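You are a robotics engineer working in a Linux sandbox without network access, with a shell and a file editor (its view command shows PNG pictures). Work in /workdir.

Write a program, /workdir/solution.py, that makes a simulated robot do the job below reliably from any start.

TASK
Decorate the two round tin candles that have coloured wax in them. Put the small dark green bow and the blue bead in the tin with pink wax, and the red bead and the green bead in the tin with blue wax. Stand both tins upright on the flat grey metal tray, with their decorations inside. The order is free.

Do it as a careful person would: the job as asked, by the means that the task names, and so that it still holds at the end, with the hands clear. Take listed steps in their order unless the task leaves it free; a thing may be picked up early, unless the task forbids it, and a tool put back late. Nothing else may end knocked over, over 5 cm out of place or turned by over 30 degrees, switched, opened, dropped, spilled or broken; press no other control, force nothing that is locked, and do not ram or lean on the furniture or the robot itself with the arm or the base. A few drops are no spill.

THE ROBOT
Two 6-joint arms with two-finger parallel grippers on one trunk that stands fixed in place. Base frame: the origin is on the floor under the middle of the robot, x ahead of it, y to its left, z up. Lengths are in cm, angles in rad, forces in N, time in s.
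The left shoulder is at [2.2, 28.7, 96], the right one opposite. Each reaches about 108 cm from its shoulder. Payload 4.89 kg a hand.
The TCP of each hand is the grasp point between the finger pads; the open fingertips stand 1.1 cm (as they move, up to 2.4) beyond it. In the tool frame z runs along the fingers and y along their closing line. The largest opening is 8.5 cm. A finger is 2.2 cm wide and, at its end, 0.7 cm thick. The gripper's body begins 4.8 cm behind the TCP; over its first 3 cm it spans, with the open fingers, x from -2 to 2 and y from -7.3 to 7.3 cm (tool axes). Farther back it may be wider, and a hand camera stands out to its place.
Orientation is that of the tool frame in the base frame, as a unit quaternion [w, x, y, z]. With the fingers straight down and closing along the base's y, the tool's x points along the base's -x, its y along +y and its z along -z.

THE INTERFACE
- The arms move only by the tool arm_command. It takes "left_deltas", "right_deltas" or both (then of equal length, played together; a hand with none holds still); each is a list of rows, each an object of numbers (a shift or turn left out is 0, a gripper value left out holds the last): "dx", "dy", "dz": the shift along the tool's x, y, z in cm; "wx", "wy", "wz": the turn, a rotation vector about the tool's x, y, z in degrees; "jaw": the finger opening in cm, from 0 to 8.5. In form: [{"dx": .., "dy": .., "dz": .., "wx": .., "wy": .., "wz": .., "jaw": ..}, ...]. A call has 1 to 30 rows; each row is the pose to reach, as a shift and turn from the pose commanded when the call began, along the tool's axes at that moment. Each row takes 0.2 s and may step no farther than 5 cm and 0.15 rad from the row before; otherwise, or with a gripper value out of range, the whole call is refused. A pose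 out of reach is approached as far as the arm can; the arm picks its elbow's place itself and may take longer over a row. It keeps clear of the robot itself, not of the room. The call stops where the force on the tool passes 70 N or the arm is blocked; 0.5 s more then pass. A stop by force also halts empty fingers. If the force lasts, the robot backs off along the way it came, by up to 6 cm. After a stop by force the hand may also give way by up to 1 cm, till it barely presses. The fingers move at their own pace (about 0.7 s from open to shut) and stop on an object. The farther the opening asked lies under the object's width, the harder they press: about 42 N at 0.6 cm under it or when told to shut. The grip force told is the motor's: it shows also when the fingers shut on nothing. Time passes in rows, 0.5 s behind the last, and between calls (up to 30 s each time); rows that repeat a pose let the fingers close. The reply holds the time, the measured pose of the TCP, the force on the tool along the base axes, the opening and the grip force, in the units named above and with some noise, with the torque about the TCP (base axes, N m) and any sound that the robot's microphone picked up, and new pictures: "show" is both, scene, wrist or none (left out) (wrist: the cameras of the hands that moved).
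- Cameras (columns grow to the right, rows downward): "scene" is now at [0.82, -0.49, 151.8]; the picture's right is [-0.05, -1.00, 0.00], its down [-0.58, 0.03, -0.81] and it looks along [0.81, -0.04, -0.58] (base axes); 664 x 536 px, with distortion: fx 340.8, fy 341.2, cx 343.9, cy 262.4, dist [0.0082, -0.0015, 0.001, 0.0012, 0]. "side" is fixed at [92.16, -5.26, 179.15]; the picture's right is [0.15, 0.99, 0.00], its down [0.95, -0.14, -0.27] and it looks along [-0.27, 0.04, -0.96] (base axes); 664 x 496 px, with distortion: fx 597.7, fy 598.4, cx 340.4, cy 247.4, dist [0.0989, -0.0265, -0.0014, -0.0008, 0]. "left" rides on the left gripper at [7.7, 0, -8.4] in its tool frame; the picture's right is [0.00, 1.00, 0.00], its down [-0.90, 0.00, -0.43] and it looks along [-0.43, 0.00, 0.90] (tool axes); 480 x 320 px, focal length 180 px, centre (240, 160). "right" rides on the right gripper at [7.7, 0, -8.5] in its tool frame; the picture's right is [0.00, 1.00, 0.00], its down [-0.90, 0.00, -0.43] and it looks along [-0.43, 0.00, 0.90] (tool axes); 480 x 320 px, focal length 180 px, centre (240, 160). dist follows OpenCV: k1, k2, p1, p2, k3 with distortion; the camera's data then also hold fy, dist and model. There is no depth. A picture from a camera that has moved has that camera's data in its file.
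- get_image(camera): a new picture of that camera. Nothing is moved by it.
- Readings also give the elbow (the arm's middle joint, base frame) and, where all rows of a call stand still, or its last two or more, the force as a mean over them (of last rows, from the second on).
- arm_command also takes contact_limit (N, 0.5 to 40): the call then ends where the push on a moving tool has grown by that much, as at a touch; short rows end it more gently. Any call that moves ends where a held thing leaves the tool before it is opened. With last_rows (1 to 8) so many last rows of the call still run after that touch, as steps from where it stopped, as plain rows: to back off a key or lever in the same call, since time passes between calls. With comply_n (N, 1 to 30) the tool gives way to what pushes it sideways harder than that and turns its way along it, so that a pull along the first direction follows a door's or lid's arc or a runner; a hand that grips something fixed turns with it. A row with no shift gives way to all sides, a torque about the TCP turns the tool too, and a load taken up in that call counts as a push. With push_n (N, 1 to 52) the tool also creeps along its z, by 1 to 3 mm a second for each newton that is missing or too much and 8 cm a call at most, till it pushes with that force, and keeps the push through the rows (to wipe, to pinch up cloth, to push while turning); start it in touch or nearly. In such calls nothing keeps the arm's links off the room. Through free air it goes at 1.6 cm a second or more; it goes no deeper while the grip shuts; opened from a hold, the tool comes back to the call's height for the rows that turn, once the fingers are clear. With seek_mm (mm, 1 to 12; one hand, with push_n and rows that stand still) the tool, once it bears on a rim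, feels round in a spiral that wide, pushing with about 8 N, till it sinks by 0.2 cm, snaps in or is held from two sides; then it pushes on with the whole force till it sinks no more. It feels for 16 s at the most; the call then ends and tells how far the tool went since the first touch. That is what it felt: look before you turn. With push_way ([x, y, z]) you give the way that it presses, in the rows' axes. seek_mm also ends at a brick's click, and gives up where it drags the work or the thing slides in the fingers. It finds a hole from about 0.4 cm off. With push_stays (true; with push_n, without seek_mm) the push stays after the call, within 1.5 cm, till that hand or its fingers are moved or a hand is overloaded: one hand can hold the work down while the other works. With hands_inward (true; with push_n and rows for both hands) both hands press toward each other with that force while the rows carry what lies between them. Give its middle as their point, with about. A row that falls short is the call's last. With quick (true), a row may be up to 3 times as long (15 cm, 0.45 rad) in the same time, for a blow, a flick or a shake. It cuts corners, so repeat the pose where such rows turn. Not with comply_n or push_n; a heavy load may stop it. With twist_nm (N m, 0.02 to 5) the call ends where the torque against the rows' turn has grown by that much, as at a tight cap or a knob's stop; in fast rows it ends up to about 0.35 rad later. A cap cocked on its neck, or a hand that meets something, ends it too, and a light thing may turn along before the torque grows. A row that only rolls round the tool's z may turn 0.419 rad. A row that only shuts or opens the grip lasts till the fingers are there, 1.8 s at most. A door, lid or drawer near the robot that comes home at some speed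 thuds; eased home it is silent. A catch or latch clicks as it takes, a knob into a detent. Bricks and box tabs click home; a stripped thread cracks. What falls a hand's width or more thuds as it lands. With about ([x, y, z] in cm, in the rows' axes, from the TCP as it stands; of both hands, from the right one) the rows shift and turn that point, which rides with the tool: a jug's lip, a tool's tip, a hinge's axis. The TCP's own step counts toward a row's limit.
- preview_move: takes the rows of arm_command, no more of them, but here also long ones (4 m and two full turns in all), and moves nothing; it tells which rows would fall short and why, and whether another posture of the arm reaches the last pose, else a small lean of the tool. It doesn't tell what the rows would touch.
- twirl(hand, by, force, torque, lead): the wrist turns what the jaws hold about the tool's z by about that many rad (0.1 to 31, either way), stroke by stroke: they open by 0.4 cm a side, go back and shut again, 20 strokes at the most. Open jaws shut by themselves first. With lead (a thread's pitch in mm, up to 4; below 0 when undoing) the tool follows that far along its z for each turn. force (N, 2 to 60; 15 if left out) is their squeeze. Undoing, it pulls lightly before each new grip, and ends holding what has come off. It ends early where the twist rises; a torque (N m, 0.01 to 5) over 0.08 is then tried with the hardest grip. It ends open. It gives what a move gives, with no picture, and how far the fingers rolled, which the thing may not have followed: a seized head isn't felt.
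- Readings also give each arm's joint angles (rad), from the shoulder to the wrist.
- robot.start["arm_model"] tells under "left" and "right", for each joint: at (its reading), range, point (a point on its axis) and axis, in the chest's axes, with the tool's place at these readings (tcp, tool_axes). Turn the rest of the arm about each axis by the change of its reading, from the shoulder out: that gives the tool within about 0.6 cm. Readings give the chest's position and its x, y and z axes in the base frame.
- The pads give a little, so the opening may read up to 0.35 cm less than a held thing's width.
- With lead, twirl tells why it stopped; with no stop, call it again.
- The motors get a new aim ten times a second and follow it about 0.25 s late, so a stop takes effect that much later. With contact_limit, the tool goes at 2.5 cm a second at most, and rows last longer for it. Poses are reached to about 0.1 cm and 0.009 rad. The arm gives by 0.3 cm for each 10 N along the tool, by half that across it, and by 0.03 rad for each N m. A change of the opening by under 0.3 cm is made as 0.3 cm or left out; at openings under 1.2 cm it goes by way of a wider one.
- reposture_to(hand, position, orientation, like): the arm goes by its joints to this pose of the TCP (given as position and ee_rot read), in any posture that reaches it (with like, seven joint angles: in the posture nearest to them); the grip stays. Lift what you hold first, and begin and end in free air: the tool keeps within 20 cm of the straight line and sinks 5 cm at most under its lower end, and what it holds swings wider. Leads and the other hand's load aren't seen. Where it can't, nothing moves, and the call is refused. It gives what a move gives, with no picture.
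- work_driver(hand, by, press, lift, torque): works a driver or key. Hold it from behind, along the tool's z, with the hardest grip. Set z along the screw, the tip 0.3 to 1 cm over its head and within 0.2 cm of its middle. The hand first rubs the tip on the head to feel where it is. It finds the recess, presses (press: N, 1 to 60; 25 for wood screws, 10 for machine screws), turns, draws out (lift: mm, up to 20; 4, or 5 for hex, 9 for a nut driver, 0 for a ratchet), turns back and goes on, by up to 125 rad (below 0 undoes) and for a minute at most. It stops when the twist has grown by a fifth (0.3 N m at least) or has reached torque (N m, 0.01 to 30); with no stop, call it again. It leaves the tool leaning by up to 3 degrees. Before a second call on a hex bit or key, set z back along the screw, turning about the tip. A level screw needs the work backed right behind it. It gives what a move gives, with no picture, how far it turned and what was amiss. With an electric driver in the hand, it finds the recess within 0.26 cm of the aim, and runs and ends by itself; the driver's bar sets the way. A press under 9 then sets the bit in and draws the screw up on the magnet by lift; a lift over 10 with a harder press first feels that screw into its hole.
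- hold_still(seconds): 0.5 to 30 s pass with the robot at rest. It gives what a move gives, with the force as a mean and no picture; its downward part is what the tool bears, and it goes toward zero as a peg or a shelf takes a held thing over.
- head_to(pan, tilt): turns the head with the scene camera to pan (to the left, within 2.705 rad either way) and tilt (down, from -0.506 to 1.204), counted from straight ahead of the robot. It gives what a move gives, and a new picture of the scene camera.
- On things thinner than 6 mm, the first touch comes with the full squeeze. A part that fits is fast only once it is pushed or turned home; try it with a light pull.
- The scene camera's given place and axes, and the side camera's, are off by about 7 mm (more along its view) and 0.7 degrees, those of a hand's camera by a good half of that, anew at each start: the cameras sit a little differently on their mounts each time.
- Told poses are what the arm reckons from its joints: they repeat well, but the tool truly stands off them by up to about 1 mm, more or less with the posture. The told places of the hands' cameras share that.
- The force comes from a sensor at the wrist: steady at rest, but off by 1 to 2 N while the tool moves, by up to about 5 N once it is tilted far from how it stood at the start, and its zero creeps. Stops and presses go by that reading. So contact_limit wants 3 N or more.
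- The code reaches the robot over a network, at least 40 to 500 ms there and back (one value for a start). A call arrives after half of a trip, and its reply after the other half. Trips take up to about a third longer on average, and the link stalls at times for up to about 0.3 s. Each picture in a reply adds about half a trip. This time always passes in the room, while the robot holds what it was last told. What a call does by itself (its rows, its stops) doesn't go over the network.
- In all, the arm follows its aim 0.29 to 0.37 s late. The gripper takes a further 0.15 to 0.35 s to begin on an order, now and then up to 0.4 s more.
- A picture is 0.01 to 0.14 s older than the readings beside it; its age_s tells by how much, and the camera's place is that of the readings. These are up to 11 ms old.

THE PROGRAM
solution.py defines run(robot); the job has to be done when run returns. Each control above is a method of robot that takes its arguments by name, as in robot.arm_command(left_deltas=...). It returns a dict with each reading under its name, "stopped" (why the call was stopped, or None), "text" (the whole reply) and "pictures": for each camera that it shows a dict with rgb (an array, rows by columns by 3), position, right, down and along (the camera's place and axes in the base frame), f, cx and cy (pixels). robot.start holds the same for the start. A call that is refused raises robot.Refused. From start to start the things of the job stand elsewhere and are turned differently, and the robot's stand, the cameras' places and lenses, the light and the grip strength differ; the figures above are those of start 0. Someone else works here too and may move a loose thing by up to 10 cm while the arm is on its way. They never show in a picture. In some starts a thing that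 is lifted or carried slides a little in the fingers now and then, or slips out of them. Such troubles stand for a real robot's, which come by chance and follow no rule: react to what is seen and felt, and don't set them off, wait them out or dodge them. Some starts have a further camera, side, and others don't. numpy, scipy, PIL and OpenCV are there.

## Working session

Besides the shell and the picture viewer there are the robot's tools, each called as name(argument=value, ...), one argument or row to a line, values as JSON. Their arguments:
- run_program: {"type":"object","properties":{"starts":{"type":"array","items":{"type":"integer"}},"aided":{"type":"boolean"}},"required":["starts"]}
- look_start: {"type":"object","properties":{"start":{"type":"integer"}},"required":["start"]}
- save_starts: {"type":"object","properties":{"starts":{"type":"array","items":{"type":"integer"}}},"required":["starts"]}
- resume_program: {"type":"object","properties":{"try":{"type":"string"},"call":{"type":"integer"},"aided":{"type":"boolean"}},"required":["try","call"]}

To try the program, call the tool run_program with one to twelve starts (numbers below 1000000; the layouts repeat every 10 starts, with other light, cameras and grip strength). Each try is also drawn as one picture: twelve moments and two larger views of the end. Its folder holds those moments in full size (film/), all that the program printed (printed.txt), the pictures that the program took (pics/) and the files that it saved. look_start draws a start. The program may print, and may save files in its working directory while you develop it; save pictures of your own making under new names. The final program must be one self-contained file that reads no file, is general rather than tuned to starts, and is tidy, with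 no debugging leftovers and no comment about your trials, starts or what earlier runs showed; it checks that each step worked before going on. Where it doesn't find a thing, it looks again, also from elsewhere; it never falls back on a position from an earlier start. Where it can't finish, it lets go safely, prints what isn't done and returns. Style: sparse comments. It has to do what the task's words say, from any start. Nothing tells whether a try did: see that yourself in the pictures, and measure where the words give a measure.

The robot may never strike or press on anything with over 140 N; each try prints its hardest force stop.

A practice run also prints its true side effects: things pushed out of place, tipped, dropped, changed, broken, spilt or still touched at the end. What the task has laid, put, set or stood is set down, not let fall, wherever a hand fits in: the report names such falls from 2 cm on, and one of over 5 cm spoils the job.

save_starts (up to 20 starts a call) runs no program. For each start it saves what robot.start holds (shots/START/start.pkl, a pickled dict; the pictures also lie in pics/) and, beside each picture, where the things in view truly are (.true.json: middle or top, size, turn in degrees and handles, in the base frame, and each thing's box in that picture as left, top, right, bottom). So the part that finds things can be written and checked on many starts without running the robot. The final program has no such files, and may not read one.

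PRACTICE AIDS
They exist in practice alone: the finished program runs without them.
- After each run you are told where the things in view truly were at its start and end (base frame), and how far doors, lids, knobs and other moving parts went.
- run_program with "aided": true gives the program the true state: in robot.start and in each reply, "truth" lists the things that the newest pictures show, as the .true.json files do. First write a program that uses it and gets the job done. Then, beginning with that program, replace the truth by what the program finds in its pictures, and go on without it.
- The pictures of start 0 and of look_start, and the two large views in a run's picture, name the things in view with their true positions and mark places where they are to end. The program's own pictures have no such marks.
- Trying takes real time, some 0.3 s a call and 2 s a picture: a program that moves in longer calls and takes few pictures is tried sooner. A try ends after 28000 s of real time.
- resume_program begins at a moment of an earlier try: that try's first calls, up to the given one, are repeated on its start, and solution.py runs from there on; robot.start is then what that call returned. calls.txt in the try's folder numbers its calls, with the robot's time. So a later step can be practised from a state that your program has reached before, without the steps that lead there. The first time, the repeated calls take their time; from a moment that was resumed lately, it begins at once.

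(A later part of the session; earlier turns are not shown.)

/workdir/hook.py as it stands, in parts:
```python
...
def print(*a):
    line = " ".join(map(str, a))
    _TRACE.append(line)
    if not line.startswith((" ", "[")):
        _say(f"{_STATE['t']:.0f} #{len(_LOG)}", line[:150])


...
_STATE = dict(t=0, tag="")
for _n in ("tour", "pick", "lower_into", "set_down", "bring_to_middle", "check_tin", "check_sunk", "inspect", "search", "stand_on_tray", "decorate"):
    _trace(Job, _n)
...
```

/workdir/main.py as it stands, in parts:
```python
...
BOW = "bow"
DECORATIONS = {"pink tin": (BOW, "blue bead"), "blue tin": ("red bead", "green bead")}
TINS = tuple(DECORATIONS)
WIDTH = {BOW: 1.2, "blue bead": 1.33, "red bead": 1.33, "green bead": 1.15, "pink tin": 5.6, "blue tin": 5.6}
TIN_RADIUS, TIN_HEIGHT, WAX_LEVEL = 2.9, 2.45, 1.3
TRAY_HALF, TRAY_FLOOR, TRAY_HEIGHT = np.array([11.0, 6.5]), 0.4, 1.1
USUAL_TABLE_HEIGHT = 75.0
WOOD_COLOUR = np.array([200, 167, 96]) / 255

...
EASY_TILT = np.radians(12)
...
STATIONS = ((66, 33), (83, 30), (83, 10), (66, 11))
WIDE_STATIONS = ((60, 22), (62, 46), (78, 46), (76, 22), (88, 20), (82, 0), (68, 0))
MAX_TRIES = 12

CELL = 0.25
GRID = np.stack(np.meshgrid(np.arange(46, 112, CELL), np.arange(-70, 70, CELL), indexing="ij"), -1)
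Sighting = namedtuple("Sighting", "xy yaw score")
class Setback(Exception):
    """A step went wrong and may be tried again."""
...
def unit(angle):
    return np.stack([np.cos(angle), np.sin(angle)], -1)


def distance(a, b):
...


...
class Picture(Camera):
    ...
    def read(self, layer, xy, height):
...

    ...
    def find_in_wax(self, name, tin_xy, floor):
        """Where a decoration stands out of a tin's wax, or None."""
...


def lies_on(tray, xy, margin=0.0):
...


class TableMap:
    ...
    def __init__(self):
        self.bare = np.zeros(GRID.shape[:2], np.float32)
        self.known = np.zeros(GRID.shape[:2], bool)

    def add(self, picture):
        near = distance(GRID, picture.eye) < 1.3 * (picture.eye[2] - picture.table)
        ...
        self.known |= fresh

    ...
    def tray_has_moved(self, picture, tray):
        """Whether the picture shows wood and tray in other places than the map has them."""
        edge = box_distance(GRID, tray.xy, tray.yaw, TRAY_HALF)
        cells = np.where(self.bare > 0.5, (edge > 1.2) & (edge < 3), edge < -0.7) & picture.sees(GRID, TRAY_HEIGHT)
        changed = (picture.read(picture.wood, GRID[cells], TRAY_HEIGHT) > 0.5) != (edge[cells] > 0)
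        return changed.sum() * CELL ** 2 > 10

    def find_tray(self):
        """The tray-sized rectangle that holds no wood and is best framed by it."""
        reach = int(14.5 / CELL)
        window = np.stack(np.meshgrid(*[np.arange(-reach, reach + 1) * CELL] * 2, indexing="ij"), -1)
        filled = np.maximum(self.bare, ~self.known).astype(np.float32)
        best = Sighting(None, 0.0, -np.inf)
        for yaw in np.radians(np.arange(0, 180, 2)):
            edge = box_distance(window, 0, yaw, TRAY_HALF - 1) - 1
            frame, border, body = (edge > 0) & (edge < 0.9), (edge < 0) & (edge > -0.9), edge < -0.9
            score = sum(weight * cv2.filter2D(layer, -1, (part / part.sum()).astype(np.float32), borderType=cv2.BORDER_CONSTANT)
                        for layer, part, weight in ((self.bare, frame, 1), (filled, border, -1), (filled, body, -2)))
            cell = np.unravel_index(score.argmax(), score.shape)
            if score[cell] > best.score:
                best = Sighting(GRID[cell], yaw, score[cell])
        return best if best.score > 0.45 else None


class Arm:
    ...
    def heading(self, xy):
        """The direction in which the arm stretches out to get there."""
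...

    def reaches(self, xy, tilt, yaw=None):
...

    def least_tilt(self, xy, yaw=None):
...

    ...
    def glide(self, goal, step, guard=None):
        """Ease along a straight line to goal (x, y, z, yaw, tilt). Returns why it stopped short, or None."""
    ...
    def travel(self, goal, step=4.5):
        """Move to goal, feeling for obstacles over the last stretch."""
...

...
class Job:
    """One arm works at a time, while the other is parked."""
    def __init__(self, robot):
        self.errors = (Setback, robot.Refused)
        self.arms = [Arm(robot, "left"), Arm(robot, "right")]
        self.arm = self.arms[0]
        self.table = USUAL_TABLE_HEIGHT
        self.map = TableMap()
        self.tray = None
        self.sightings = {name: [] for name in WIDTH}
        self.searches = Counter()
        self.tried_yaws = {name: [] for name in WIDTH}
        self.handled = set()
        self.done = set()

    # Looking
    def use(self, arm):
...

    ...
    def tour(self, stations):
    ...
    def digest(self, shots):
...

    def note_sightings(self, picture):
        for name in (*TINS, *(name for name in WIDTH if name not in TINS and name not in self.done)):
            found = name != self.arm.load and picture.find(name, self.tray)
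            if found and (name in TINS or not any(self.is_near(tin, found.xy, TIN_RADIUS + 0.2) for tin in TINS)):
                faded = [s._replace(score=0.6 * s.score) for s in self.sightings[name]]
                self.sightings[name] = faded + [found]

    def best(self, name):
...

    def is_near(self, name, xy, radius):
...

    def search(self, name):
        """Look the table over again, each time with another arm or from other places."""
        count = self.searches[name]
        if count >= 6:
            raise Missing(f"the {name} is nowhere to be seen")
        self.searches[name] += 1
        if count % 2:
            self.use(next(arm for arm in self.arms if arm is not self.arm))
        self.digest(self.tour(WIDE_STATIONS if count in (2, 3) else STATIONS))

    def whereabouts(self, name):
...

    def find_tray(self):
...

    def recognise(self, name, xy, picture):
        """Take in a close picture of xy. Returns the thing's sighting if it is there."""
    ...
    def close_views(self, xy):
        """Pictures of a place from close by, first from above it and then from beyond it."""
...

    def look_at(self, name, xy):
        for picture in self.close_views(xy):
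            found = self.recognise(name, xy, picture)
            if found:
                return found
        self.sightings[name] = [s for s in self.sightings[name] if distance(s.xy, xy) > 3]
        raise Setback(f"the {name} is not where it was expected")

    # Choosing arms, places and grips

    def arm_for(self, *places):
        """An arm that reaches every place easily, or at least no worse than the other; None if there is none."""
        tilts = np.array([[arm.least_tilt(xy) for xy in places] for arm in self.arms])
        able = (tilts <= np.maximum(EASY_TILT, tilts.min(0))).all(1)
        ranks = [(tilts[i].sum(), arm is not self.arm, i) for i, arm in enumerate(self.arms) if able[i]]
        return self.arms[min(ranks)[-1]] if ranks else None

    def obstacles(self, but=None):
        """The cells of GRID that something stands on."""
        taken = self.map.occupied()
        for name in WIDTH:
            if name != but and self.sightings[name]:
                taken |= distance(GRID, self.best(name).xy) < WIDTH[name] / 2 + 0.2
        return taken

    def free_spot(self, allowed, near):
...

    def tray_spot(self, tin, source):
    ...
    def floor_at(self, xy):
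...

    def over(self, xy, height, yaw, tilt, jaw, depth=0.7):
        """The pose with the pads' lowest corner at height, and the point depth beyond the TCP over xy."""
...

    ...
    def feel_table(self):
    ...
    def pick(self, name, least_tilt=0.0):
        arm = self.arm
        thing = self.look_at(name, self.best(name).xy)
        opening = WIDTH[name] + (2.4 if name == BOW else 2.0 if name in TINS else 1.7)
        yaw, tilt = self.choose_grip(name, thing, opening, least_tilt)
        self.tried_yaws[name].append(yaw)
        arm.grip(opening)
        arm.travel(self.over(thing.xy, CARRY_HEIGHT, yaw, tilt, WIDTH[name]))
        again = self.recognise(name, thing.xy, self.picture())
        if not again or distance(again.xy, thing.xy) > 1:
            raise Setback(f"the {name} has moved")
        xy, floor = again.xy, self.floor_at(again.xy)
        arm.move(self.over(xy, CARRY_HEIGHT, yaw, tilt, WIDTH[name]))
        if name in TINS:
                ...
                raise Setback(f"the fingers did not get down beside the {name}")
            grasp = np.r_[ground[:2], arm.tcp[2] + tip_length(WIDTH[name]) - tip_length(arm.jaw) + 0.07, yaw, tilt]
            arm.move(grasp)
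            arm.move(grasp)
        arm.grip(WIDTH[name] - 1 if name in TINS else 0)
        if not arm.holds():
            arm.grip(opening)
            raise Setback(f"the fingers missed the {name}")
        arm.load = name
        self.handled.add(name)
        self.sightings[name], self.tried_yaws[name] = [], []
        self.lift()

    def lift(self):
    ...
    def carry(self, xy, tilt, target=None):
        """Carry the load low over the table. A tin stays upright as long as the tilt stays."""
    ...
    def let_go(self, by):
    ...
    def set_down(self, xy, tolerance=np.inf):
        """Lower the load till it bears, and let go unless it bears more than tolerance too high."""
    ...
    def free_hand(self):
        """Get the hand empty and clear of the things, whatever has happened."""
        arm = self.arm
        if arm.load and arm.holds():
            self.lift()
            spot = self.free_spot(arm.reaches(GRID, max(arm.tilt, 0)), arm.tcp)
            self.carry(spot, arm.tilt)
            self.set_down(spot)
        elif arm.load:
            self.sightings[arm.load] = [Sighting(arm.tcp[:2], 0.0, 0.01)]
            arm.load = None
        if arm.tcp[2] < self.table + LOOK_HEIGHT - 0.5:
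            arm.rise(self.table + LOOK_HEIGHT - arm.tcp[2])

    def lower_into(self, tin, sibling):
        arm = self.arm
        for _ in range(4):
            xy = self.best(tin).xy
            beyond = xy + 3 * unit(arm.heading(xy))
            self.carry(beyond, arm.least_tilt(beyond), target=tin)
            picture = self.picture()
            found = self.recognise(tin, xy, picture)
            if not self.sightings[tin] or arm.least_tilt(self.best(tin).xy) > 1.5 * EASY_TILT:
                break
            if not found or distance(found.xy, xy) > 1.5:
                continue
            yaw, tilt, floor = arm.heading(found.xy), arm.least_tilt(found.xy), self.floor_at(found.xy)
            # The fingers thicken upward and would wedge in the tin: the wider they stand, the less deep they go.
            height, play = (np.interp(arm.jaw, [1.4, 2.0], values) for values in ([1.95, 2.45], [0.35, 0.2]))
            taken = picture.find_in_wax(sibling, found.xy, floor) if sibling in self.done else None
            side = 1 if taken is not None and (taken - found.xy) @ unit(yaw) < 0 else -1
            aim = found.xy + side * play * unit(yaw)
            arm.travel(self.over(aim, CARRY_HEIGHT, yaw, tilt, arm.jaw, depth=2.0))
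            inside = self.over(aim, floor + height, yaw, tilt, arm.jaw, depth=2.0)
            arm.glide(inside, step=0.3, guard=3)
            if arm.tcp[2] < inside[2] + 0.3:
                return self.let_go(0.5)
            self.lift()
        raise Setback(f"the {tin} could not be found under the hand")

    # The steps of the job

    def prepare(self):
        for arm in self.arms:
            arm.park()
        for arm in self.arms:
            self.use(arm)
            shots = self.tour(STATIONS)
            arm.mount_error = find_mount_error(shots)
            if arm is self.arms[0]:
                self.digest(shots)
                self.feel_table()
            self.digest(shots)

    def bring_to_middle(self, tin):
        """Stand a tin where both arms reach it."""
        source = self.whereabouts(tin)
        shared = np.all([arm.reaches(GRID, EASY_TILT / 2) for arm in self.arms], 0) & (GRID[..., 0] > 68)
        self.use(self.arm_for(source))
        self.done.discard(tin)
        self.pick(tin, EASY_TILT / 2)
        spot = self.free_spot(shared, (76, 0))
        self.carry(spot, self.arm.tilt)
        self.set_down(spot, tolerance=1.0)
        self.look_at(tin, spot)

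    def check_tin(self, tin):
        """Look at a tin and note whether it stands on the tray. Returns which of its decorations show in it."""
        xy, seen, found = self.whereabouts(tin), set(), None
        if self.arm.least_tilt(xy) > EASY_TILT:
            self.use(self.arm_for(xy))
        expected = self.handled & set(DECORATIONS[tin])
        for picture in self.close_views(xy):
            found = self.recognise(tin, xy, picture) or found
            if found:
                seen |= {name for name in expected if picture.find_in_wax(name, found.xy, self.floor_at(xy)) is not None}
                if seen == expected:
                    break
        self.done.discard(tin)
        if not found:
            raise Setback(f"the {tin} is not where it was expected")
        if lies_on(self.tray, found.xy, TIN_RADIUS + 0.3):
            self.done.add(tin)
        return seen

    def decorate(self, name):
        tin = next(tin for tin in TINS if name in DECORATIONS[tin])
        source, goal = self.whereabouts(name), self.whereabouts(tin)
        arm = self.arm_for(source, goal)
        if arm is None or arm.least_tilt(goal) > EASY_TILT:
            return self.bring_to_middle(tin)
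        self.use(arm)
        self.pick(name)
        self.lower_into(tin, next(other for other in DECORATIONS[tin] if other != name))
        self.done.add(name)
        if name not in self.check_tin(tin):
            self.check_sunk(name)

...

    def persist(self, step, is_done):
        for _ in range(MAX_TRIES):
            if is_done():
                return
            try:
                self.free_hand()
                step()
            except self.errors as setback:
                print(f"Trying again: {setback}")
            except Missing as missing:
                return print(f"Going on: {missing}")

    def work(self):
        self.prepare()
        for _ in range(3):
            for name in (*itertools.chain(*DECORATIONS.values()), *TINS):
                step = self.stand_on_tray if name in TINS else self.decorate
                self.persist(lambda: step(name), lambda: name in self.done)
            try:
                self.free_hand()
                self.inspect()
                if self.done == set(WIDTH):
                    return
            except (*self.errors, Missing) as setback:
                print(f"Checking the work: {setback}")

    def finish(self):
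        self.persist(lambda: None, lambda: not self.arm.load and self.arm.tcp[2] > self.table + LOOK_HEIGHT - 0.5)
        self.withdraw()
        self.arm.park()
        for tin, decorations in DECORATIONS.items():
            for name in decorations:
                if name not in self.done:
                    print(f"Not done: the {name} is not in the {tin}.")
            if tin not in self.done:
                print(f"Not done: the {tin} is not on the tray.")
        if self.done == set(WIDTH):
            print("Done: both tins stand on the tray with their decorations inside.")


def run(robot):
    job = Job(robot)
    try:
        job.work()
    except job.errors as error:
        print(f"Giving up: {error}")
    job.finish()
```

View /workdir/v/a.png

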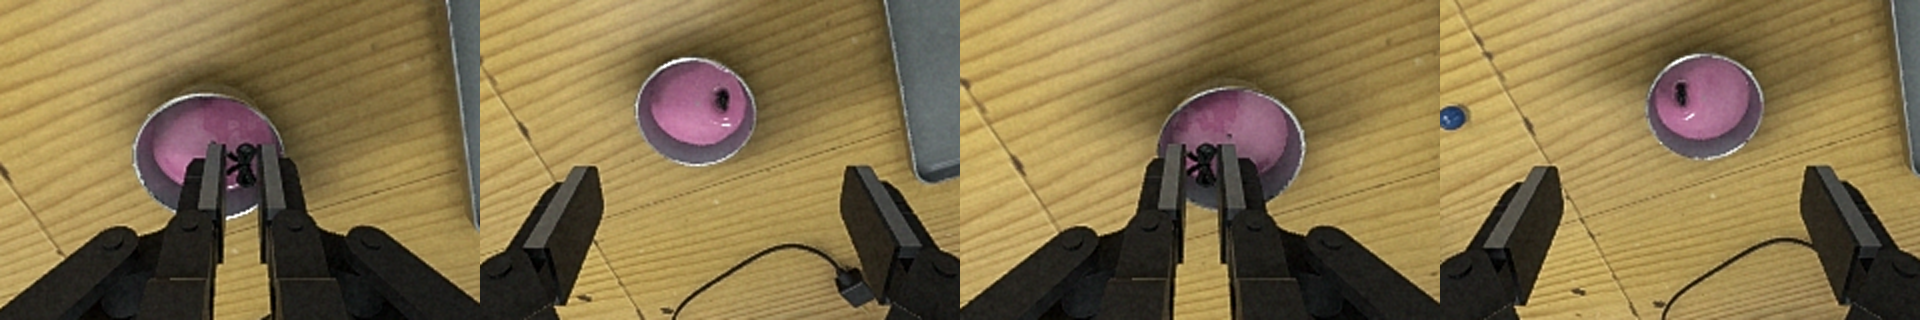

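```bash
cd /workdir && cp main.py main_v1.py && python3 - <<'E'
s=open('main.py').read()
def rep(a,b):
    global s
    assert s.count(a)==1,(s.count(a),a)
    s=s.replace(a,b)
def between(a,b,new):
    global s
    i=s.index(a);j=s.index(b,i)
    s=s[:i]+new+s[j:]
rep('''TINS = tuple(DECORATIONS)
''','''TINS = tuple(DECORATIONS)
TIN_FOR = {name: tin for tin in TINS for name in DECORATIONS[tin]}
''')
rep('''        self.handled = set()
        self.done = set()
''','''        self.tray_doubts = 0
        self.prepared = False
        self.released = set()
        self.done = set()
''')
rep('''        for name in (*TINS, *(name for name in WIDTH if name not in TINS and name not in self.done)):
''','''        for name in (*TINS, *TIN_FOR):
''')
rep('''    def search(self, name):
        """Look the table over again, each time with another arm or from other places."""
''','''    def other_arm(self):
        return next(arm for arm in self.arms if arm is not self.arm)

    def survey(self):
        for _ in self.arms:
            self.use(self.other_arm())
            self.digest(self.tour(STATIONS))

    def search(self, name):
        """Look the table over again, each time with another arm or from other places."""
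''')
rep('''            self.use(next(arm for arm in self.arms if arm is not self.arm))
''','''            self.use(self.other_arm())
''')
between('    def look_at(self, name, xy):','    # Choosing arms','''    def look_at(self, name, xy):
        """The thing's sighting from close by, or None if it is not at xy."""
        for picture in self.close_views(xy):
            found = self.recognise(name, xy, picture)
            if found:
                return found
        self.sightings[name] = [s for s in self.sightings[name] if distance(s.xy, xy) > 3]
        return None

    def lies_about(self, name):
        """Whether any sighting of a decoration outside the tins holds up from close by."""
        while self.sightings[name]:
            xy = self.best(name).xy
            self.use(self.arm_for(xy))
            if self.look_at(name, xy):
                return True
        return False

''')
rep('''        thing = self.look_at(name, self.best(name).xy)
''','''        thing = self.look_at(name, self.best(name).xy)
        if not thing:
            raise Setback(f"the {name} is not where it was expected")
''')
rep('''        self.handled.add(name)
''','')
rep('''        elif arm.load:
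            self.sightings[arm.load] = [Sighting(arm.tcp[:2], 0.0, 0.01)]
            arm.load = None
''','''        elif arm.load:
            if arm.load in TIN_FOR and self.is_near(TIN_FOR[arm.load], arm.tcp, TIN_RADIUS + 1):
                self.released.add(arm.load)
            self.sightings[arm.load] = [Sighting(arm.tcp[:2], 0.0, 0.01)]
            arm.load = None
''')
between('    def lower_into(self, tin, sibling):','    # The steps of the job','''    def release_pose(self, tin, xy, picture):
        """Where to let the held decoration go in the tin at xy, away from one that is already there."""
        arm = self.arm
        yaw, floor = arm.heading(xy), self.floor_at(xy)
        if arm.load == BOW:
            # The bow would spring off the wick. Beside it there is no room for the fingers below the rim.
            height, offset = TIN_HEIGHT + 0.25, 1.25 * unit(yaw + np.pi / 2 * (arm.jaw < 1.6))
        else:
            height, offset = TIN_HEIGHT - 0.5, -0.35 * unit(yaw)
        for other in self.released & set(DECORATIONS[tin]):
            taken = picture.find_in_wax(other, xy, floor)
            if taken is not None and (taken - xy) @ offset > 0:
                offset = -offset
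        return self.over(xy + offset, floor + height, yaw, arm.least_tilt(xy), arm.jaw, depth=2.0)

    def lower_into(self, tin):
        arm = self.arm
        for _ in range(4):
            xy = self.best(tin).xy
            beyond = xy + 3 * unit(arm.heading(xy))
            self.carry(beyond, arm.least_tilt(beyond), target=tin)
            picture = self.picture()
            found = self.recognise(tin, xy, picture)
            if not self.sightings[tin] or arm.least_tilt(self.best(tin).xy) > 1.5 * EASY_TILT:
                break
            if not found or distance(found.xy, xy) > 1.5:
                continue
            inside = self.release_pose(tin, found.xy, picture)
            arm.travel(np.r_[inside[:2], max(arm.tcp[2], inside[2] + 0.7), inside[3:]])
            arm.glide(inside, step=0.3, guard=3)
            if arm.tcp[2] < inside[2] + 0.3:
                self.released.add(arm.load)
                return self.let_go(0.5)
            self.lift()
        raise Setback(f"the {tin} could not be found under the hand")

''')
rep('''                self.feel_table()
            self.digest(shots)
''','''                self.feel_table()
            self.digest(shots)
        self.prepared = True
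''')
rep('''        self.set_down(spot, tolerance=1.0)
        self.look_at(tin, spot)
''','''        self.set_down(spot, tolerance=1.0)
        self.check_tin(tin)
''')
rep("expected = self.handled &","expected = self.released &")
between('    def decorate(self, name):','    def persist(self','''    def put_in(self, name):
        tin = TIN_FOR[name]
        source, goal = self.whereabouts(name), self.whereabouts(tin)
        arm = self.arm_for(source, goal)
        if arm is None or arm.least_tilt(goal) > EASY_TILT:
            return self.bring_to_middle(tin)
        self.use(arm)
        self.pick(name)
        self.lower_into(tin)

    def decorate(self, name):
        """Put a decoration in its tin. If it does not show there, it is under the wax, unless it lies about."""
        if name not in self.released:
            return self.put_in(name)
        if name not in self.check_tin(TIN_FOR[name]):
            self.survey()
            if self.lies_about(name):
                self.released.remove(name)
                raise Setback(f"the {name} lies outside its tin")
        self.done.add(name)

    def stand_on_tray(self, tin):
        source = self.whereabouts(tin)
        if lies_on(self.find_tray(), source, TRAY_MARGIN):
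            return self.check_tin(tin)
        spot = self.tray_spot(tin, source)
        arm = self.arm_for(source, spot)
        if arm is None:
            return self.bring_to_middle(tin)
        self.use(arm)
        self.pick(tin, arm.least_tilt(spot))
        self.carry(spot, arm.tilt)
        if self.tray_doubts < 3 and self.map.tray_has_moved(self.picture(), self.tray):
            self.tray_doubts += 1
            self.free_hand()
            self.digest(self.tour(STATIONS))
            raise Setback("the tray has moved")
        self.set_down(spot, tolerance=1.0)

    def inspect(self):
        """Go by fresh pictures as to what is done."""
        self.survey()
        self.find_tray()
        for tin in TINS:
            seen = self.check_tin(tin)
            for name in set(DECORATIONS[tin]) & self.released - seen:
                if self.lies_about(name):
                    self.released.remove(name)
                    self.done.discard(name)

''')
rep("if lies_on(self.tray, found.xy, TIN_RADIUS + 0.3):","if lies_on(self.tray, found.xy, TRAY_MARGIN):")
rep('''USUAL_TABLE_HEIGHT = 75.0
''','''TRAY_MARGIN = TIN_RADIUS + 0.3
USUAL_TABLE_HEIGHT = 75.0
''')
rep("MAX_TRIES = 12","MAX_TRIES = 16")
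between('    def work(self):','        for tin, decorations in DECORATIONS.items():','''    def work(self):
        self.persist(self.prepare, lambda: self.prepared)
        for _ in range(4 if self.prepared else 0):
            for name in (*TIN_FOR, *TINS):
                step = self.stand_on_tray if name in TINS else self.decorate
                self.persist(lambda: step(name), lambda: name in self.done)
            try:
                self.free_hand()
                self.inspect()
                if self.done == set(WIDTH):
                    return
            except (*self.errors, Missing) as setback:
                print(f"Checking the work: {setback}")

    def finish(self):
        arm = self.arm
        for step in (self.free_hand, lambda: arm.load and self.set_down(arm.tcp[:2]), self.withdraw, arm.park):
            try:
                step()
            except self.errors as error:
                print(f"Clearing the hand: {error}")
''')
between('        for tin, decorations in DECORATIONS.items():','        if self.done == set(WIDTH):\n            print("Done','''        for name in WIDTH:
            if name not in self.done:
                print(f"Not done: the {name} is not " + ("on the tray." if name in TINS else f"in the {TIN_FOR[name]}."))
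''')
i=s.index('def run(robot):')
s=s[:i]+'''def run(robot):
    job = Job(robot)
    try:
        job.work()
    finally:
        job.finish()
'''
open('main.py','w').write(s)
h=open('hook.py').read()
h=h.replace('"check_sunk", ','"lies_about", "survey", "put_in", ')
open('hook.py','w').write(h)
E
python3 -c "import main"; python3 -m pyflakes main.py 2>/dev/null; sed -n '/def prepare/,$p' main.py | head -75
```

```text
    def prepare(self):
        for arm in self.arms:
            arm.park()
        for arm in self.arms:
            self.use(arm)
            shots = self.tour(STATIONS)
            arm.mount_error = find_mount_error(shots)
            if arm is self.arms[0]:
                self.digest(shots)
                self.feel_table()
            self.digest(shots)
        self.prepared = True

    def bring_to_middle(self, tin):
        """Stand a tin where both arms reach it."""
        source = self.whereabouts(tin)
        shared = np.all([arm.reaches(GRID, EASY_TILT / 2) for arm in self.arms], 0) & (GRID[..., 0] > 68)
        self.use(self.arm_for(source))
        self.done.discard(tin)
        self.pick(tin, EASY_TILT / 2)
        spot = self.free_spot(shared, (76, 0))
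        self.carry(spot, self.arm.tilt)
        self.set_down(spot, tolerance=1.0)
        self.check_tin(tin)

    def check_tin(self, tin):
        """Look at a tin and note whether it stands on the tray. Returns which of its decorations show in it."""
        xy, seen, found = self.whereabouts(tin), set(), None
        if self.arm.least_tilt(xy) > EASY_TILT:
            self.use(self.arm_for(xy))
        expected = self.released & set(DECORATIONS[tin])
        for picture in self.close_views(xy):
            found = self.recognise(tin, xy, picture) or found
            if found:
                seen |= {name for name in expected if picture.find_in_wax(name, found.xy, self.floor_at(xy)) is not None}
                if seen == expected:
                    break
        self.done.discard(tin)
        if not found:
            raise Setback(f"the {tin} is not where it was expected")
        if lies_on(self.tray, found.xy, TRAY_MARGIN):
            self.done.add(tin)
        return seen

    def put_in(self, name):
        tin = TIN_FOR[name]
        source, goal = self.whereabouts(name), self.whereabouts(tin)
        arm = self.arm_for(source, goal)
        if arm is None or arm.least_tilt(goal) > EASY_TILT:
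            return self.bring_to_middle(tin)
        self.use(arm)
        self.pick(name)
        self.lower_into(tin)

    def decorate(self, name):
        """Put a decoration in its tin. If it does not show there, it is under the wax, unless it lies about."""
        if name not in self.released:
            return self.put_in(name)
        if name not in self.check_tin(TIN_FOR[name]):
            self.survey()
            if self.lies_about(name):
                self.released.remove(name)
                raise Setback(f"the {name} lies outside its tin")
        self.done.add(name)

    def stand_on_tray(self, tin):
        source = self.whereabouts(tin)
        if lies_on(self.find_tray(), source, TRAY_MARGIN):
            return self.check_tin(tin)
        spot = self.tray_spot(tin, source)
        arm = self.arm_for(source, spot)
        if arm is None:
            return self.bring_to_middle(tin)
        self.use(arm)
        self.pick(tin, arm.least_tilt(spot))
```

```bash
cd /workdir && python3 - <<'E'
s=open('main.py').read()
def rep(a,b):
    global s
    assert s.count(a)==1,(s.count(a),a)
    s=s.replace(a,b)
def between(a,b,new):
    global s
    i=s.index(a);j=s.index(b,i)
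    s=s[:i]+new+s[j:]
rep('''        self.known = np.zeros(GRID.shape[:2], bool)
''','''        self.known = np.zeros(GRID.shape[:2], bool)
        self.bare_at_fit = self.bare.copy()
''')
rep('''        """Whether the picture shows wood and tray in other places than the map has them."""''','''        """Whether the picture shows wood and tray in other places than when the tray was found."""''')
rep("cells = np.where(self.bare > 0.5, (edge","cells = np.where(self.bare_at_fit > 0.5, (edge")
rep('''        reach = int(14.5 / CELL)
''','''        self.bare_at_fit = self.bare.copy()
        reach = int(14.5 / CELL)
''')
rep('''        arm.load = name
''','''        arm.load, self.taken_from = name, xy
''')
rep('''        self.tray_doubts = 0
''','''        self.taken_from = None
        self.tray_doubts = 0
''')
rep("spot = self.free_spot(arm.reaches(GRID, max(arm.tilt, 0)), arm.tcp)","spot = self.free_spot(arm.reaches(GRID, max(arm.tilt, 0)), self.taken_from)")
rep('''        if self.tray_doubts < 3 and self.map.tray_has_moved(self.picture(), self.tray):
            self.tray_doubts += 1
''','''        picture = self.picture()
        if self.tray_doubts < 3 and self.map.tray_has_moved(picture, self.tray):
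            self.tray_doubts += 1
            self.map.add(picture)
''')
rep('''        for _ in range(4 if self.prepared else 0):
''','''        if not self.prepared:
            return
        for _ in range(4):
''')
rep('''    finally:
        job.finish()
''','''    except Exception as error:
        print(f"Giving up: {error!r}")
    job.finish()
''')
open('main.py','w').write(s)
E
python3 -c "import main" && cat main.py hook.py > solution.py
```

```text
(no output)
```

run_program(
  starts=[200,201,202,203,204,205,206,207,208,209],
  aided=true,
)

```text
start 200: the program ran to its end; ended at 401 s after 214 calls; force stops 0; side effects: none; picture: runs/023_start200/film.png
truly, at the start (base frame, cm): green resin bow middle [66.3, -9.6, 75.2], turned 121.0 degrees; candle tin middle [90.2, 1.7, 76.3], turned 45.0 degrees; blue glass bead middle [73.8, -14.9, 75.7], turned 53.0 degrees; cooling tray middle [73.5, 31.2, 75.6], turned -63.0 degrees; red glass bead middle [71.2, 5.5, 75.7], turned 115.0 degrees; candle tin middle [82.3, -33.3, 76.3], turned 172.0 degrees; green glass bead middle [85.4, -22.4, 75.6], turned -16.0 degrees; cream glass bead middle [78.0, -25.0, 75.5], turned -90.0 degrees
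truly, at the end (base frame, cm): green resin bow middle [70.1, 28.8, 76.0], turned 113.0 degrees; candle tin middle [69.0, 28.6, 76.7], turned 62.0 degrees; blue glass bead middle [68.0, 28.4, 76.5], turned 77.0 degrees; cooling tray middle [73.5, 31.2, 75.6], turned -63.0 degrees; red glass bead middle [76.6, 32.2, 76.5], turned 119.0 degrees; candle tin middle [77.6, 32.8, 76.7], turned -136.0 degrees; green glass bead middle [78.2, 33.3, 76.4], turned 26.0 degrees
truly, parts that move: kitchen scale tare button slides from 0 (shut) to 2 (open) mm: -0 at the start, -0 to -0 on the way, -0 at the end; orange socket button slides from 0 (shut) to 3 (open) mm: -0 at the start, -0 to -0 on the way, -0 at the end; red socket button slides from 0 (shut) to 3 (open) mm: -0 at the start, -0 to -0 on the way, -0 at the end; green socket button slides from 0 (shut) to 3 (open) mm: -0 at the start, -0 to -0 on the way, -0 at the end; hot plate dial turns from 0 (shut) to 243 (open) degrees: 0 at the start, 0 to 0 on the way, 0 at the end; blue socket button slides from 0 (shut) to 3 (open) mm: -0 at the start, -0 to -0 on the way, -0 at the end; yellow socket button slides from 0 (shut) to 3 (open) mm: -0 at the start, -0 to -0 on the way, -0 at the end
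400 #45 Done: both tins stand on the tray with their decorations inside.

start 201: the program ran to its end; ended at 453 s after 214 calls; force stops 0; side effects: none; picture: runs/023_start201/film.png
truly, at the start (base frame, cm): green resin bow middle [89.8, 16.2, 75.2], turned 41.0 degrees; candle tin middle [77.6, -6.7, 76.3], turned 34.0 degrees; blue glass bead middle [69.7, -19.5, 75.7], turned -127.0 degrees; cooling tray middle [71.2, 32.9, 75.6], turned 168.0 degrees; red glass bead middle [63.1, 2.7, 75.7], turned 25.0 degrees; candle tin middle [83.9, -29.1, 76.3], turned -151.0 degrees; green glass bead middle [72.0, -13.6, 75.6], turned -42.0 degrees; cream glass bead middle [73.0, -25.0, 75.5], turned -90.0 degrees; hot plate dial middle [97.5, -47.1, 77.8], turned to 0.0 degrees (shut 0.0, open 243.0); steel stirring spoon middle [102.8, -43.9, 85.8], turned 28.0 degrees
truly, at the end (base frame, cm): green resin bow middle [72.3, 38.9, 76.0], turned 7.0 degrees; candle tin middle [72.3, 37.7, 76.7], turned 67.0 degrees; blue glass bead middle [73.2, 37.4, 76.5], turned -86.0 degrees; cooling tray middle [71.2, 32.9, 75.6], turned 169.0 degrees; red glass bead middle [69.5, 27.8, 76.5], turned 1.0 degrees; candle tin middle [70.3, 28.2, 76.7], turned -107.0 degrees; green glass bead middle [70.6, 29.1, 76.4], turned -3.0 degrees
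truly, parts that move: hot plate dial turns from 0 (shut) to 243 (open) degrees: 0 at the start, 0 to 0 on the way, 0 at the end; kitchen scale tare button slides from 0 (shut) to 2 (open) mm: -0 at the start, -0 to -0 on the way, -0 at the end; orange socket button slides from 0 (shut) to 3 (open) mm: -0 at the start, -0 to -0 on the way, -0 at the end; red socket button slides from 0 (shut) to 3 (open) mm: -0 at the start, -0 to -0 on the way, -0 at the end; green socket button slides from 0 (shut) to 3 (open) mm: -0 at the start, -0 to -0 on the way, -0 at the end; blue socket button slides from 0 (shut) to 3 (open) mm: -0 at the start, -0 to -0 on the way, -0 at the end; yellow socket button slides from 0 (shut) to 3 (open) mm: -0 at the start, -0 to -0 on the way, -0 at the end
453 #45 Done: both tins stand on the tray with their decorations inside.

start 202: the program ran to its end; ended at 458 s after 240 calls; force stops 0; side effects: none; picture: runs/023_start202/film.png
truly, at the start (base frame, cm): green resin bow middle [87.8, 0.3, 75.2], turned 154.0 degrees; candle tin middle [79.2, 2.2, 76.3], turned 128.0 degrees; blue glass bead middle [64.0, 1.6, 75.7], turned 124.0 degrees; cooling tray middle [70.6, 22.0, 75.6], turned 125.0 degrees; red glass bead middle [63.7, -9.9, 75.7], turned 124.0 degrees; candle tin middle [94.6, -22.8, 76.3], turned -6.0 degrees; green glass bead middle [73.4, -7.4, 75.6], turned 80.0 degrees; kitchen scale tare button middle [88.9, 27.5, 76.9], slid to -0.0 (shut 0.0, open 0.2); cream glass bead middle [73.0, -25.0, 75.5], turned -90.0 degrees; kitchen scale middle [97.5, 33.0, 75.9], turned -90.0 degrees
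truly, at the end (base frame, cm): green resin bow middle [75.9, 24.8, 76.0], turned -84.0 degrees; candle tin middle [74.6, 24.7, 76.7], turned 150.0 degrees; blue glass bead middle [73.8, 25.1, 76.5], turned 179.0 degrees; cooling tray middle [70.6, 22.0, 75.6], turned 125.0 degrees; red glass bead middle [65.8, 18.5, 76.5], turned 165.0 degrees; candle tin middle [66.5, 19.3, 76.7], turned 32.0 degrees; green glass bead middle [67.1, 20.0, 76.4], turned 111.0 degrees
truly, parts that move: kitchen scale tare button slides from 0 (shut) to 2 (open) mm: -0 at the start, -0 to -0 on the way, -0 at the end; orange socket button slides from 0 (shut) to 3 (open) mm: -0 at the start, -0 to -0 on the way, -0 at the end; red socket button slides from 0 (shut) to 3 (open) mm: -0 at the start, -0 to -0 on the way, -0 at the end; green socket button slides from 0 (shut) to 3 (open) mm: -0 at the start, -0 to -0 on the way, -0 at the end; yellow socket button slides from 0 (shut) to 3 (open) mm: -0 at the start, -0 to -0 on the way, -0 at the end; hot plate dial turns from 0 (shut) to 243 (open) degrees: 0 at the start, 0 to 0 on the way, 0 at the end; blue socket button slides from 0 (shut) to 3 (open) mm: -0 at the start, -0 to -0 on the way, -0 at the end
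145 #22 Trying again: the bow lies outside its tin
458 #57 Done: both tins stand on the tray with their decorations inside.

start 203: the program ran to its end; ended at 406 s after 196 calls; force stops 0; side effects: none; picture: runs/023_start203/film.png
truly, at the start (base frame, cm): green resin bow middle [87.1, 12.2, 75.2], turned 177.0 degrees; candle tin middle [86.4, -7.3, 76.3], turned -25.0 degrees; blue glass bead middle [61.9, -16.8, 75.7], turned -9.0 degrees; cooling tray middle [74.3, 19.9, 75.6], turned -165.0 degrees; red glass bead middle [77.1, -34.2, 75.7], turned 43.0 degrees; candle tin middle [75.9, -12.0, 76.3], turned -22.0 degrees; green glass bead middle [71.5, -19.9, 75.6], turned -64.0 degrees; cream glass bead middle [73.0, -25.0, 75.5], turned -90.0 degrees; kitchen scale tare button middle [88.9, 27.5, 76.9], slid to -0.0 (shut 0.0, open 0.2); hot plate dial middle [97.5, -47.1, 77.8], turned to 0.0 degrees (shut 0.0, open 243.0); steel stirring spoon middle [102.8, -43.9, 85.8], turned 28.0 degrees; steel melting pot middle [101.9, -42.1, 85.0], turned -97.0 degrees
truly, at the end (base frame, cm): green resin bow middle [73.9, 25.3, 76.0], turned 168.0 degrees; candle tin middle [73.0, 24.4, 76.7], turned -10.0 degrees; blue glass bead middle [73.1, 23.2, 76.5], turned -6.0 degrees; cooling tray middle [74.3, 19.9, 75.6], turned -165.0 degrees; red glass bead middle [74.5, 14.8, 76.5], turned 68.0 degrees; candle tin middle [75.3, 15.1, 76.7], turned -10.0 degrees; green glass bead middle [76.2, 15.5, 76.4], turned -58.0 degrees
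truly, parts that move: kitchen scale tare button slides from 0 (shut) to 2 (open) mm: -0 at the start, -0 to -0 on the way, -0 at the end; hot plate dial turns from 0 (shut) to 243 (open) degrees: 0 at the start, 0 to 0 on the way, 0 at the end; orange socket button slides from 0 (shut) to 3 (open) mm: -0 at the start, -0 to -0 on the way, -0 at the end; red socket button slides from 0 (shut) to 3 (open) mm: -0 at the start, -0 to -0 on the way, -0 at the end; green socket button slides from 0 (shut) to 3 (open) mm: -0 at the start, -0 to -0 on the way, -0 at the end; yellow socket button slides from 0 (shut) to 3 (open) mm: -0 at the start, -0 to -0 on the way, -0 at the end; blue socket button slides from 0 (shut) to 3 (open) mm: -0 at the start, -0 to -0 on the way, -0 at the end
406 #44 Done: both tins stand on the tray with their decorations inside.

start 204: the program ran to its end; ended at 329 s after 188 calls; force stops 0; side effects: none; picture: runs/023_start204/film.png
truly, at the start (base frame, cm): green resin bow middle [78.7, -20.6, 75.2], turned -42.0 degrees; candle tin middle [91.7, -3.9, 76.3], turned -155.0 degrees; blue glass bead middle [87.6, -28.3, 75.7], turned 11.0 degrees; cooling tray middle [75.3, 8.6, 75.6], turned 156.0 degrees; red glass bead middle [67.9, -27.3, 75.7], turned 166.0 degrees; candle tin middle [89.3, -18.6, 76.3], turned -127.0 degrees; green glass bead middle [80.5, -9.8, 75.6], turned 64.0 degrees; cream glass bead middle [78.0, -30.0, 75.5], turned -90.0 degrees
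truly, at the end (base frame, cm): green resin bow middle [76.7, 14.2, 76.0], turned 29.0 degrees; candle tin middle [77.3, 13.1, 76.7], turned -142.0 degrees; blue glass bead middle [78.2, 14.0, 76.5], turned 17.0 degrees; cooling tray middle [75.3, 8.6, 75.6], turned 156.0 degrees; red glass bead middle [72.5, 4.1, 76.5], turned -174.0 degrees; candle tin middle [73.4, 4.4, 76.7], turned -109.0 degrees; green glass bead middle [74.1, 4.8, 76.4], turned 74.0 degrees
truly, parts that move: kitchen scale tare button slides from 0 (shut) to 2 (open) mm: -0 at the start, -0 to -0 on the way, -0 at the end; red socket button slides from 0 (shut) to 3 (open) mm: -0 at the start, -0 to -0 on the way, -0 at the end; green socket button slides from 0 (shut) to 3 (open) mm: -0 at the start, -0 to -0 on the way, -0 at the end; orange socket button slides from 0 (shut) to 3 (open) mm: -0 at the start, -0 to -0 on the way, -0 at the end; hot plate dial turns from 0 (shut) to 243 (open) degrees: 0 at the start, 0 to 0 on the way, 0 at the end; blue socket button slides from 0 (shut) to 3 (open) mm: -0 at the start, -0 to -0 on the way, -0 at the end; yellow socket button slides from 0 (shut) to 3 (open) mm: -0 at the start, -0 to -0 on the way, -0 at the end
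329 #42 Done: both tins stand on the tray with their decorations inside.

start 205: the program ran to its end; ended at 377 s after 210 calls; force stops 0; side effects: none; picture: runs/023_start205/film.png
truly, at the start (base frame, cm): green resin bow middle [81.3, -7.7, 75.2], turned -109.0 degrees; candle tin middle [77.2, 9.6, 76.3], turned -91.0 degrees; blue glass bead middle [81.2, 2.8, 75.7], turned 148.0 degrees; cooling tray middle [77.4, 34.7, 75.6], turned -68.0 degrees; red glass bead middle [74.3, -33.9, 75.7], turned -44.0 degrees; candle tin middle [87.1, -22.9, 76.3], turned 161.0 degrees; green glass bead middle [72.7, -14.4, 75.6], turned -2.0 degrees; cream glass bead middle [78.0, -25.0, 75.5], turned -90.0 degrees
truly, at the end (base frame, cm): green resin bow middle [80.4, 36.9, 76.0], turned -133.0 degrees; candle tin middle [81.4, 36.1, 76.7], turned -70.0 degrees; blue glass bead middle [82.3, 37.1, 76.5], turned 128.0 degrees; cooling tray middle [77.4, 34.7, 75.6], turned -68.0 degrees; red glass bead middle [71.5, 32.0, 76.5], turned -48.0 degrees; candle tin middle [72.6, 32.4, 76.7], turned -165.0 degrees; green glass bead middle [73.1, 32.9, 76.4], turned 30.0 degrees
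truly, parts that move: kitchen scale tare button slides from 0 (shut) to 2 (open) mm: -0 at the start, -0 to -0 on the way, -0 at the end; orange socket button slides from 0 (shut) to 3 (open) mm: -0 at the start, -0 to -0 on the way, -0 at the end; red socket button slides from 0 (shut) to 3 (open) mm: -0 at the start, -0 to -0 on the way, -0 at the end; green socket button slides from 0 (shut) to 3 (open) mm: -0 at the start, -0 to -0 on the way, -0 at the end; yellow socket button slides from 0 (shut) to 3 (open) mm: -0 at the start, -0 to -0 on the way, -0 at the end; hot plate dial turns from 0 (shut) to 243 (open) degrees: 0 at the start, 0 to 0 on the way, 0 at the end; blue socket button slides from 0 (shut) to 3 (open) mm: -0 at the start, -0 to -0 on the way, -0 at the end
377 #45 Done: both tins stand on the tray with their decorations inside.

start 206: the program ran to its end; ended at 428 s after 233 calls; force stops 0; side effects: none; picture: runs/023_start206/film.png
truly, at the start (base frame, cm): green resin bow middle [75.6, -16.5, 75.2], turned 169.0 degrees; candle tin middle [90.6, -0.2, 76.3], turned -127.0 degrees; blue glass bead middle [69.1, -5.1, 75.7], turned -52.0 degrees; cooling tray middle [74.2, 20.6, 75.6], turned -70.0 degrees; red glass bead middle [75.8, -21.1, 75.7], turned 83.0 degrees; candle tin middle [96.2, -27.4, 76.3], turned 90.0 degrees; green glass bead middle [82.1, -13.3, 75.6], turned 98.0 degrees; cream glass bead middle [78.0, -25.0, 75.5], turned -90.0 degrees
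truly, at the end (base frame, cm): green resin bow middle [102.1, 6.5, 75.2], turned 128.0 degrees; candle tin middle [69.7, 19.0, 76.7], turned -115.0 degrees; blue glass bead middle [68.7, 18.8, 76.5], turned -41.0 degrees; cooling tray middle [74.2, 20.6, 75.6], turned -70.0 degrees; red glass bead middle [77.8, 21.5, 76.5], turned 132.0 degrees; candle tin middle [78.7, 22.0, 76.7], turned 126.0 degrees; green glass bead middle [79.3, 22.6, 76.4], turned 118.0 degrees
truly, parts that move: kitchen scale tare button slides from 0 (shut) to 2 (open) mm: -0 at the start, -0 to -0 on the way, -0 at the end; red socket button slides from 0 (shut) to 3 (open) mm: -0 at the start, -0 to -0 on the way, -0 at the end; green socket button slides from 0 (shut) to 3 (open) mm: -0 at the start, -0 to -0 on the way, -0 at the end; yellow socket button slides from 0 (shut) to 3 (open) mm: -0 at the start, -0 to -0 on the way, -0 at the end; orange socket button slides from 0 (shut) to 3 (open) mm: -0 at the start, -0 to -0 on the way, -0 at the end; blue socket button slides from 0 (shut) to 3 (open) mm: -0 at the start, -0 to -0 on the way, -0 at the end; hot plate dial turns from 0 (shut) to 243 (open) degrees: 0 at the start, 0 to 0 on the way, 0 at the end
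428 #57 Done: both tins stand on the tray with their decorations inside.

start 207: the program ran to its end; ended at 1948 s after 1063 calls; force stops 0; side effects: none; picture: runs/023_start207/film.png
truly, at the start (base frame, cm): green resin bow middle [68.8, 27.2, 75.2], turned 35.0 degrees; candle tin middle [84.2, -1.5, 76.3], turned -25.0 degrees; blue glass bead middle [80.6, -15.3, 75.7], turned -108.0 degrees; cooling tray middle [83.0, 15.0, 75.6], turned -90.0 degrees; red glass bead middle [75.7, -19.9, 75.7], turned -16.0 degrees; candle tin middle [87.5, -26.7, 76.3], turned 14.0 degrees; green glass bead middle [78.2, -28.1, 75.6], turned 56.0 degrees; cream glass bead middle [78.0, -25.0, 75.5], turned -90.0 degrees
truly, at the end (base frame, cm): green resin bow middle [79.6, 11.8, 75.6], turned -84.0 degrees; candle tin middle [77.7, 16.2, 76.7], turned -10.0 degrees; blue glass bead middle [78.2, 14.9, 76.5], turned 161.0 degrees; cooling tray middle [82.9, 16.2, 75.6], turned -93.0 degrees; red glass bead middle [86.4, 14.9, 76.4], turned -70.0 degrees; candle tin middle [87.7, 15.5, 76.7], turned 45.0 degrees; green glass bead middle [87.7, 14.6, 76.4], turned -163.0 degrees
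truly, parts that move: kitchen scale tare button slides from 0 (shut) to 2 (open) mm: -0 at the start, -0 to -0 on the way, -0 at the end; orange socket button slides from 0 (shut) to 3 (open) mm: -0 at the start, -0 to -0 on the way, -0 at the end; red socket button slides from 0 (shut) to 3 (open) mm: -0 at the start, -0 to -0 on the way, -0 at the end; green socket button slides from 0 (shut) to 3 (open) mm: -0 at the start, -0 to -0 on the way, -0 at the end; blue socket button slides from 0 (shut) to 3 (open) mm: -0 at the start, -0 to -0 on the way, -0 at the end; hot plate dial turns from 0 (shut) to 243 (open) degrees: 0 at the start, 0 to 0 on the way, 0 at the end; yellow socket button slides from 0 (shut) to 3 (open) mm: -0 at the start, -0 to -0 on the way, -0 at the end
n: the bow has moved
910 #133 Trying again: the fingers did not get down beside the bow
920 #135 Trying again: the bow has moved
951 #141 Trying again: the bow has moved
986 #148 Trying again: the bow has moved
1019 #154 Trying again: the fingers did not get down beside the bow
1036 #157 Trying again: the fingers did not get down beside the bow
1048 #159 Trying again: the bow has moved
1081 #165 Trying again: the fingers did not get down beside the bow
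1092 #167 Trying again: the bow has moved
1128 #173 Trying again: the fingers did not get down beside the bow
1192 #186 Trying again: the bow has moved
1223 #192 Trying again: the fingers did not get down beside the bow
1240 #195 Trying again: the fingers did not get down beside the bow
1254 #197 Trying again: the bow has moved
1286 #203 Trying again: the bow has moved
1321 #209 Trying again: the fingers did not get down beside the bow
1334 #211 Trying again: the bow has moved
1368 #217 Trying again: the fingers did not get down beside the bow
1380 #219 Trying again: the bow has moved
1413 #225 Trying again: the fingers did not get down beside the bow
1426 #227 Trying again: the fingers did not get down beside the bow
1442 #230 Trying again: the bow has moved
1478 #236 Trying again: the fingers did not get down beside the bow
1494 #238 Trying again: the fingers did not get down beside the bow
1508 #240 Trying again: the fingers did not get down beside the bow
1521 #242 Trying again: the bow has moved
1586 #254 Trying again: the fingers did not get down beside the bow
1599 #256 Trying again: the bow has moved
1633 #262 Trying again: the fingers did not get down beside the bow
1648 #264 Trying again: the fingers did not get down beside the bow
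1664 #266 Trying again: the fingers did not get down beside the bow
1674 #268 Trying again: the bow is not where it was expected
1702 #274 Trying again: the fingers did not get down beside the bow
1710 #276 Trying again: the bow is not where it was expected
1742 #283 Trying again: the fingers did not get down beside the bow
1754 #285 Trying again: the bow has moved
1789 #291 Trying again: the fingers did not get down beside the bow
1800 #293 Trying again: the bow is not where it was expected
1827 #299 Trying again: the bow has moved
1860 #305 Trying again: the fingers did not get down beside the bow
1869 #307 Trying again: the bow is not where it was expected
1893 #313 Trying again: the bow is not where it was expected
1948 #323 Not done: the bow is not in the pink tin.

start 208: the program ran to its end; ended at 407 s after 189 calls; force stops 0; side effects: none; picture: runs/023_start208/film.png
truly, at the start (base frame, cm): green resin bow middle [73.5, -19.5, 75.2], turned 168.0 degrees; candle tin middle [69.3, -8.4, 76.3], turned 104.0 degrees; blue glass bead middle [79.2, -0.6, 75.7], turned -41.0 degrees; cooling tray middle [77.5, 14.4, 75.6], turned -50.0 degrees; red glass bead middle [87.0, -6.0, 75.7], turned 99.0 degrees; candle tin middle [86.6, -12.5, 76.3], turned -32.0 degrees; green glass bead middle [77.6, -21.6, 75.6], turned 50.0 degrees; cream glass bead middle [78.0, -30.0, 75.5], turned -90.0 degrees; kitchen scale tare button middle [93.9, 22.5, 76.9], slid to -0.0 (shut 0.0, open 0.2)
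truly, at the end (base frame, cm): green resin bow middle [79.8, 18.3, 76.8], turned -48.0 degrees; candle tin middle [81.1, 17.3, 76.7], turned 120.0 degrees; blue glass bead middle [81.8, 17.9, 76.5], turned -44.0 degrees; cooling tray middle [77.5, 14.4, 75.6], turned -50.0 degrees; red glass bead middle [73.1, 10.7, 76.5], turned 158.0 degrees; candle tin middle [73.9, 11.2, 76.7], turned -20.0 degrees; green glass bead middle [74.7, 11.8, 76.4], turned 81.0 degrees
truly, parts that move: kitchen scale tare button slides from 0 (shut) to 2 (open) mm: -0 at the start, -0 to -0 on the way, -0 at the end; red socket button slides from 0 (shut) to 3 (open) mm: -0 at the start, -0 to -0 on the way, -0 at the end; green socket button slides from 0 (shut) to 3 (open) mm: -0 at the start, -0 to -0 on the way, -0 at the end; orange socket button slides from 0 (shut) to 3 (open) mm: -0 at the start, -0 to -0 on the way, -0 at the end; hot plate dial turns from 0 (shut) to 243 (open) degrees: 0 at the start, 0 to 0 on the way, 0 at the end; blue socket button slides from 0 (shut) to 3 (open) mm: -0 at the start, -0 to -0 on the way, -0 at the end; yellow socket button slides from 0 (shut) to 3 (open) mm: -0 at the start, -0 to -0 on the way, -0 at the end
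407 #42 Done: both tins stand on the tray with their decorations inside.

start 209: the program ran to its end; ended at 444 s after 214 calls; force stops 0; side effects: none; picture: runs/023_start209/film.png
truly, at the start (base frame, cm): green resin bow middle [71.4, -4.1, 75.2], turned 170.0 degrees; candle tin middle [87.8, -12.7, 76.3], turned -170.0 degrees; blue glass bead middle [63.8, 1.0, 75.7], turned -105.0 degrees; cooling tray middle [70.2, 29.1, 75.6], turned 161.0 degrees; red glass bead middle [70.7, -23.9, 75.7], turned 178.0 degrees; candle tin middle [75.5, 6.0, 76.3], turned 168.0 degrees; green glass bead middle [86.9, 1.5, 75.6], turned -87.0 degrees; cream glass bead middle [73.0, -20.0, 75.5], turned -90.0 degrees
truly, at the end (base frame, cm): green resin bow middle [70.5, 34.1, 76.0], turned -122.0 degrees; candle tin middle [71.6, 33.3, 76.7], turned -125.0 degrees; blue glass bead middle [72.2, 34.2, 76.5], turned -88.0 degrees; cooling tray middle [70.2, 29.1, 75.6], turned 161.0 degrees; red glass bead middle [67.8, 24.5, 76.5], turned -160.0 degrees; candle tin middle [68.6, 24.2, 76.7], turned 177.0 degrees; green glass bead middle [69.4, 23.9, 76.4], turned -69.0 degrees
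truly, parts that move: kitchen scale tare button slides from 0 (shut) to 2 (open) mm: -0 at the start, -0 to -0 on the way, -0 at the end; red socket button slides from 0 (shut) to 3 (open) mm: -0 at the start, -0 to -0 on the way, -0 at the end; green socket button slides from 0 (shut) to 3 (open) mm: -0 at the start, -0 to -0 on the way, -0 at the end; yellow socket button slides from 0 (shut) to 3 (open) mm: -0 at the start, -0 to -0 on the way, -0 at the end; blue socket button slides from 0 (shut) to 3 (open) mm: -0 at the start, -0 to -0 on the way, -0 at the end; orange socket button slides from 0 (shut) to 3 (open) mm: -0 at the start, -0 to -0 on the way, -0 at the end; hot plate dial turns from 0 (shut) to 243 (open) degrees: 0 at the start, 0 to 0 on the way, 0 at the end
444 #47 Done: both tins stand on the tray with their decorations inside.
```

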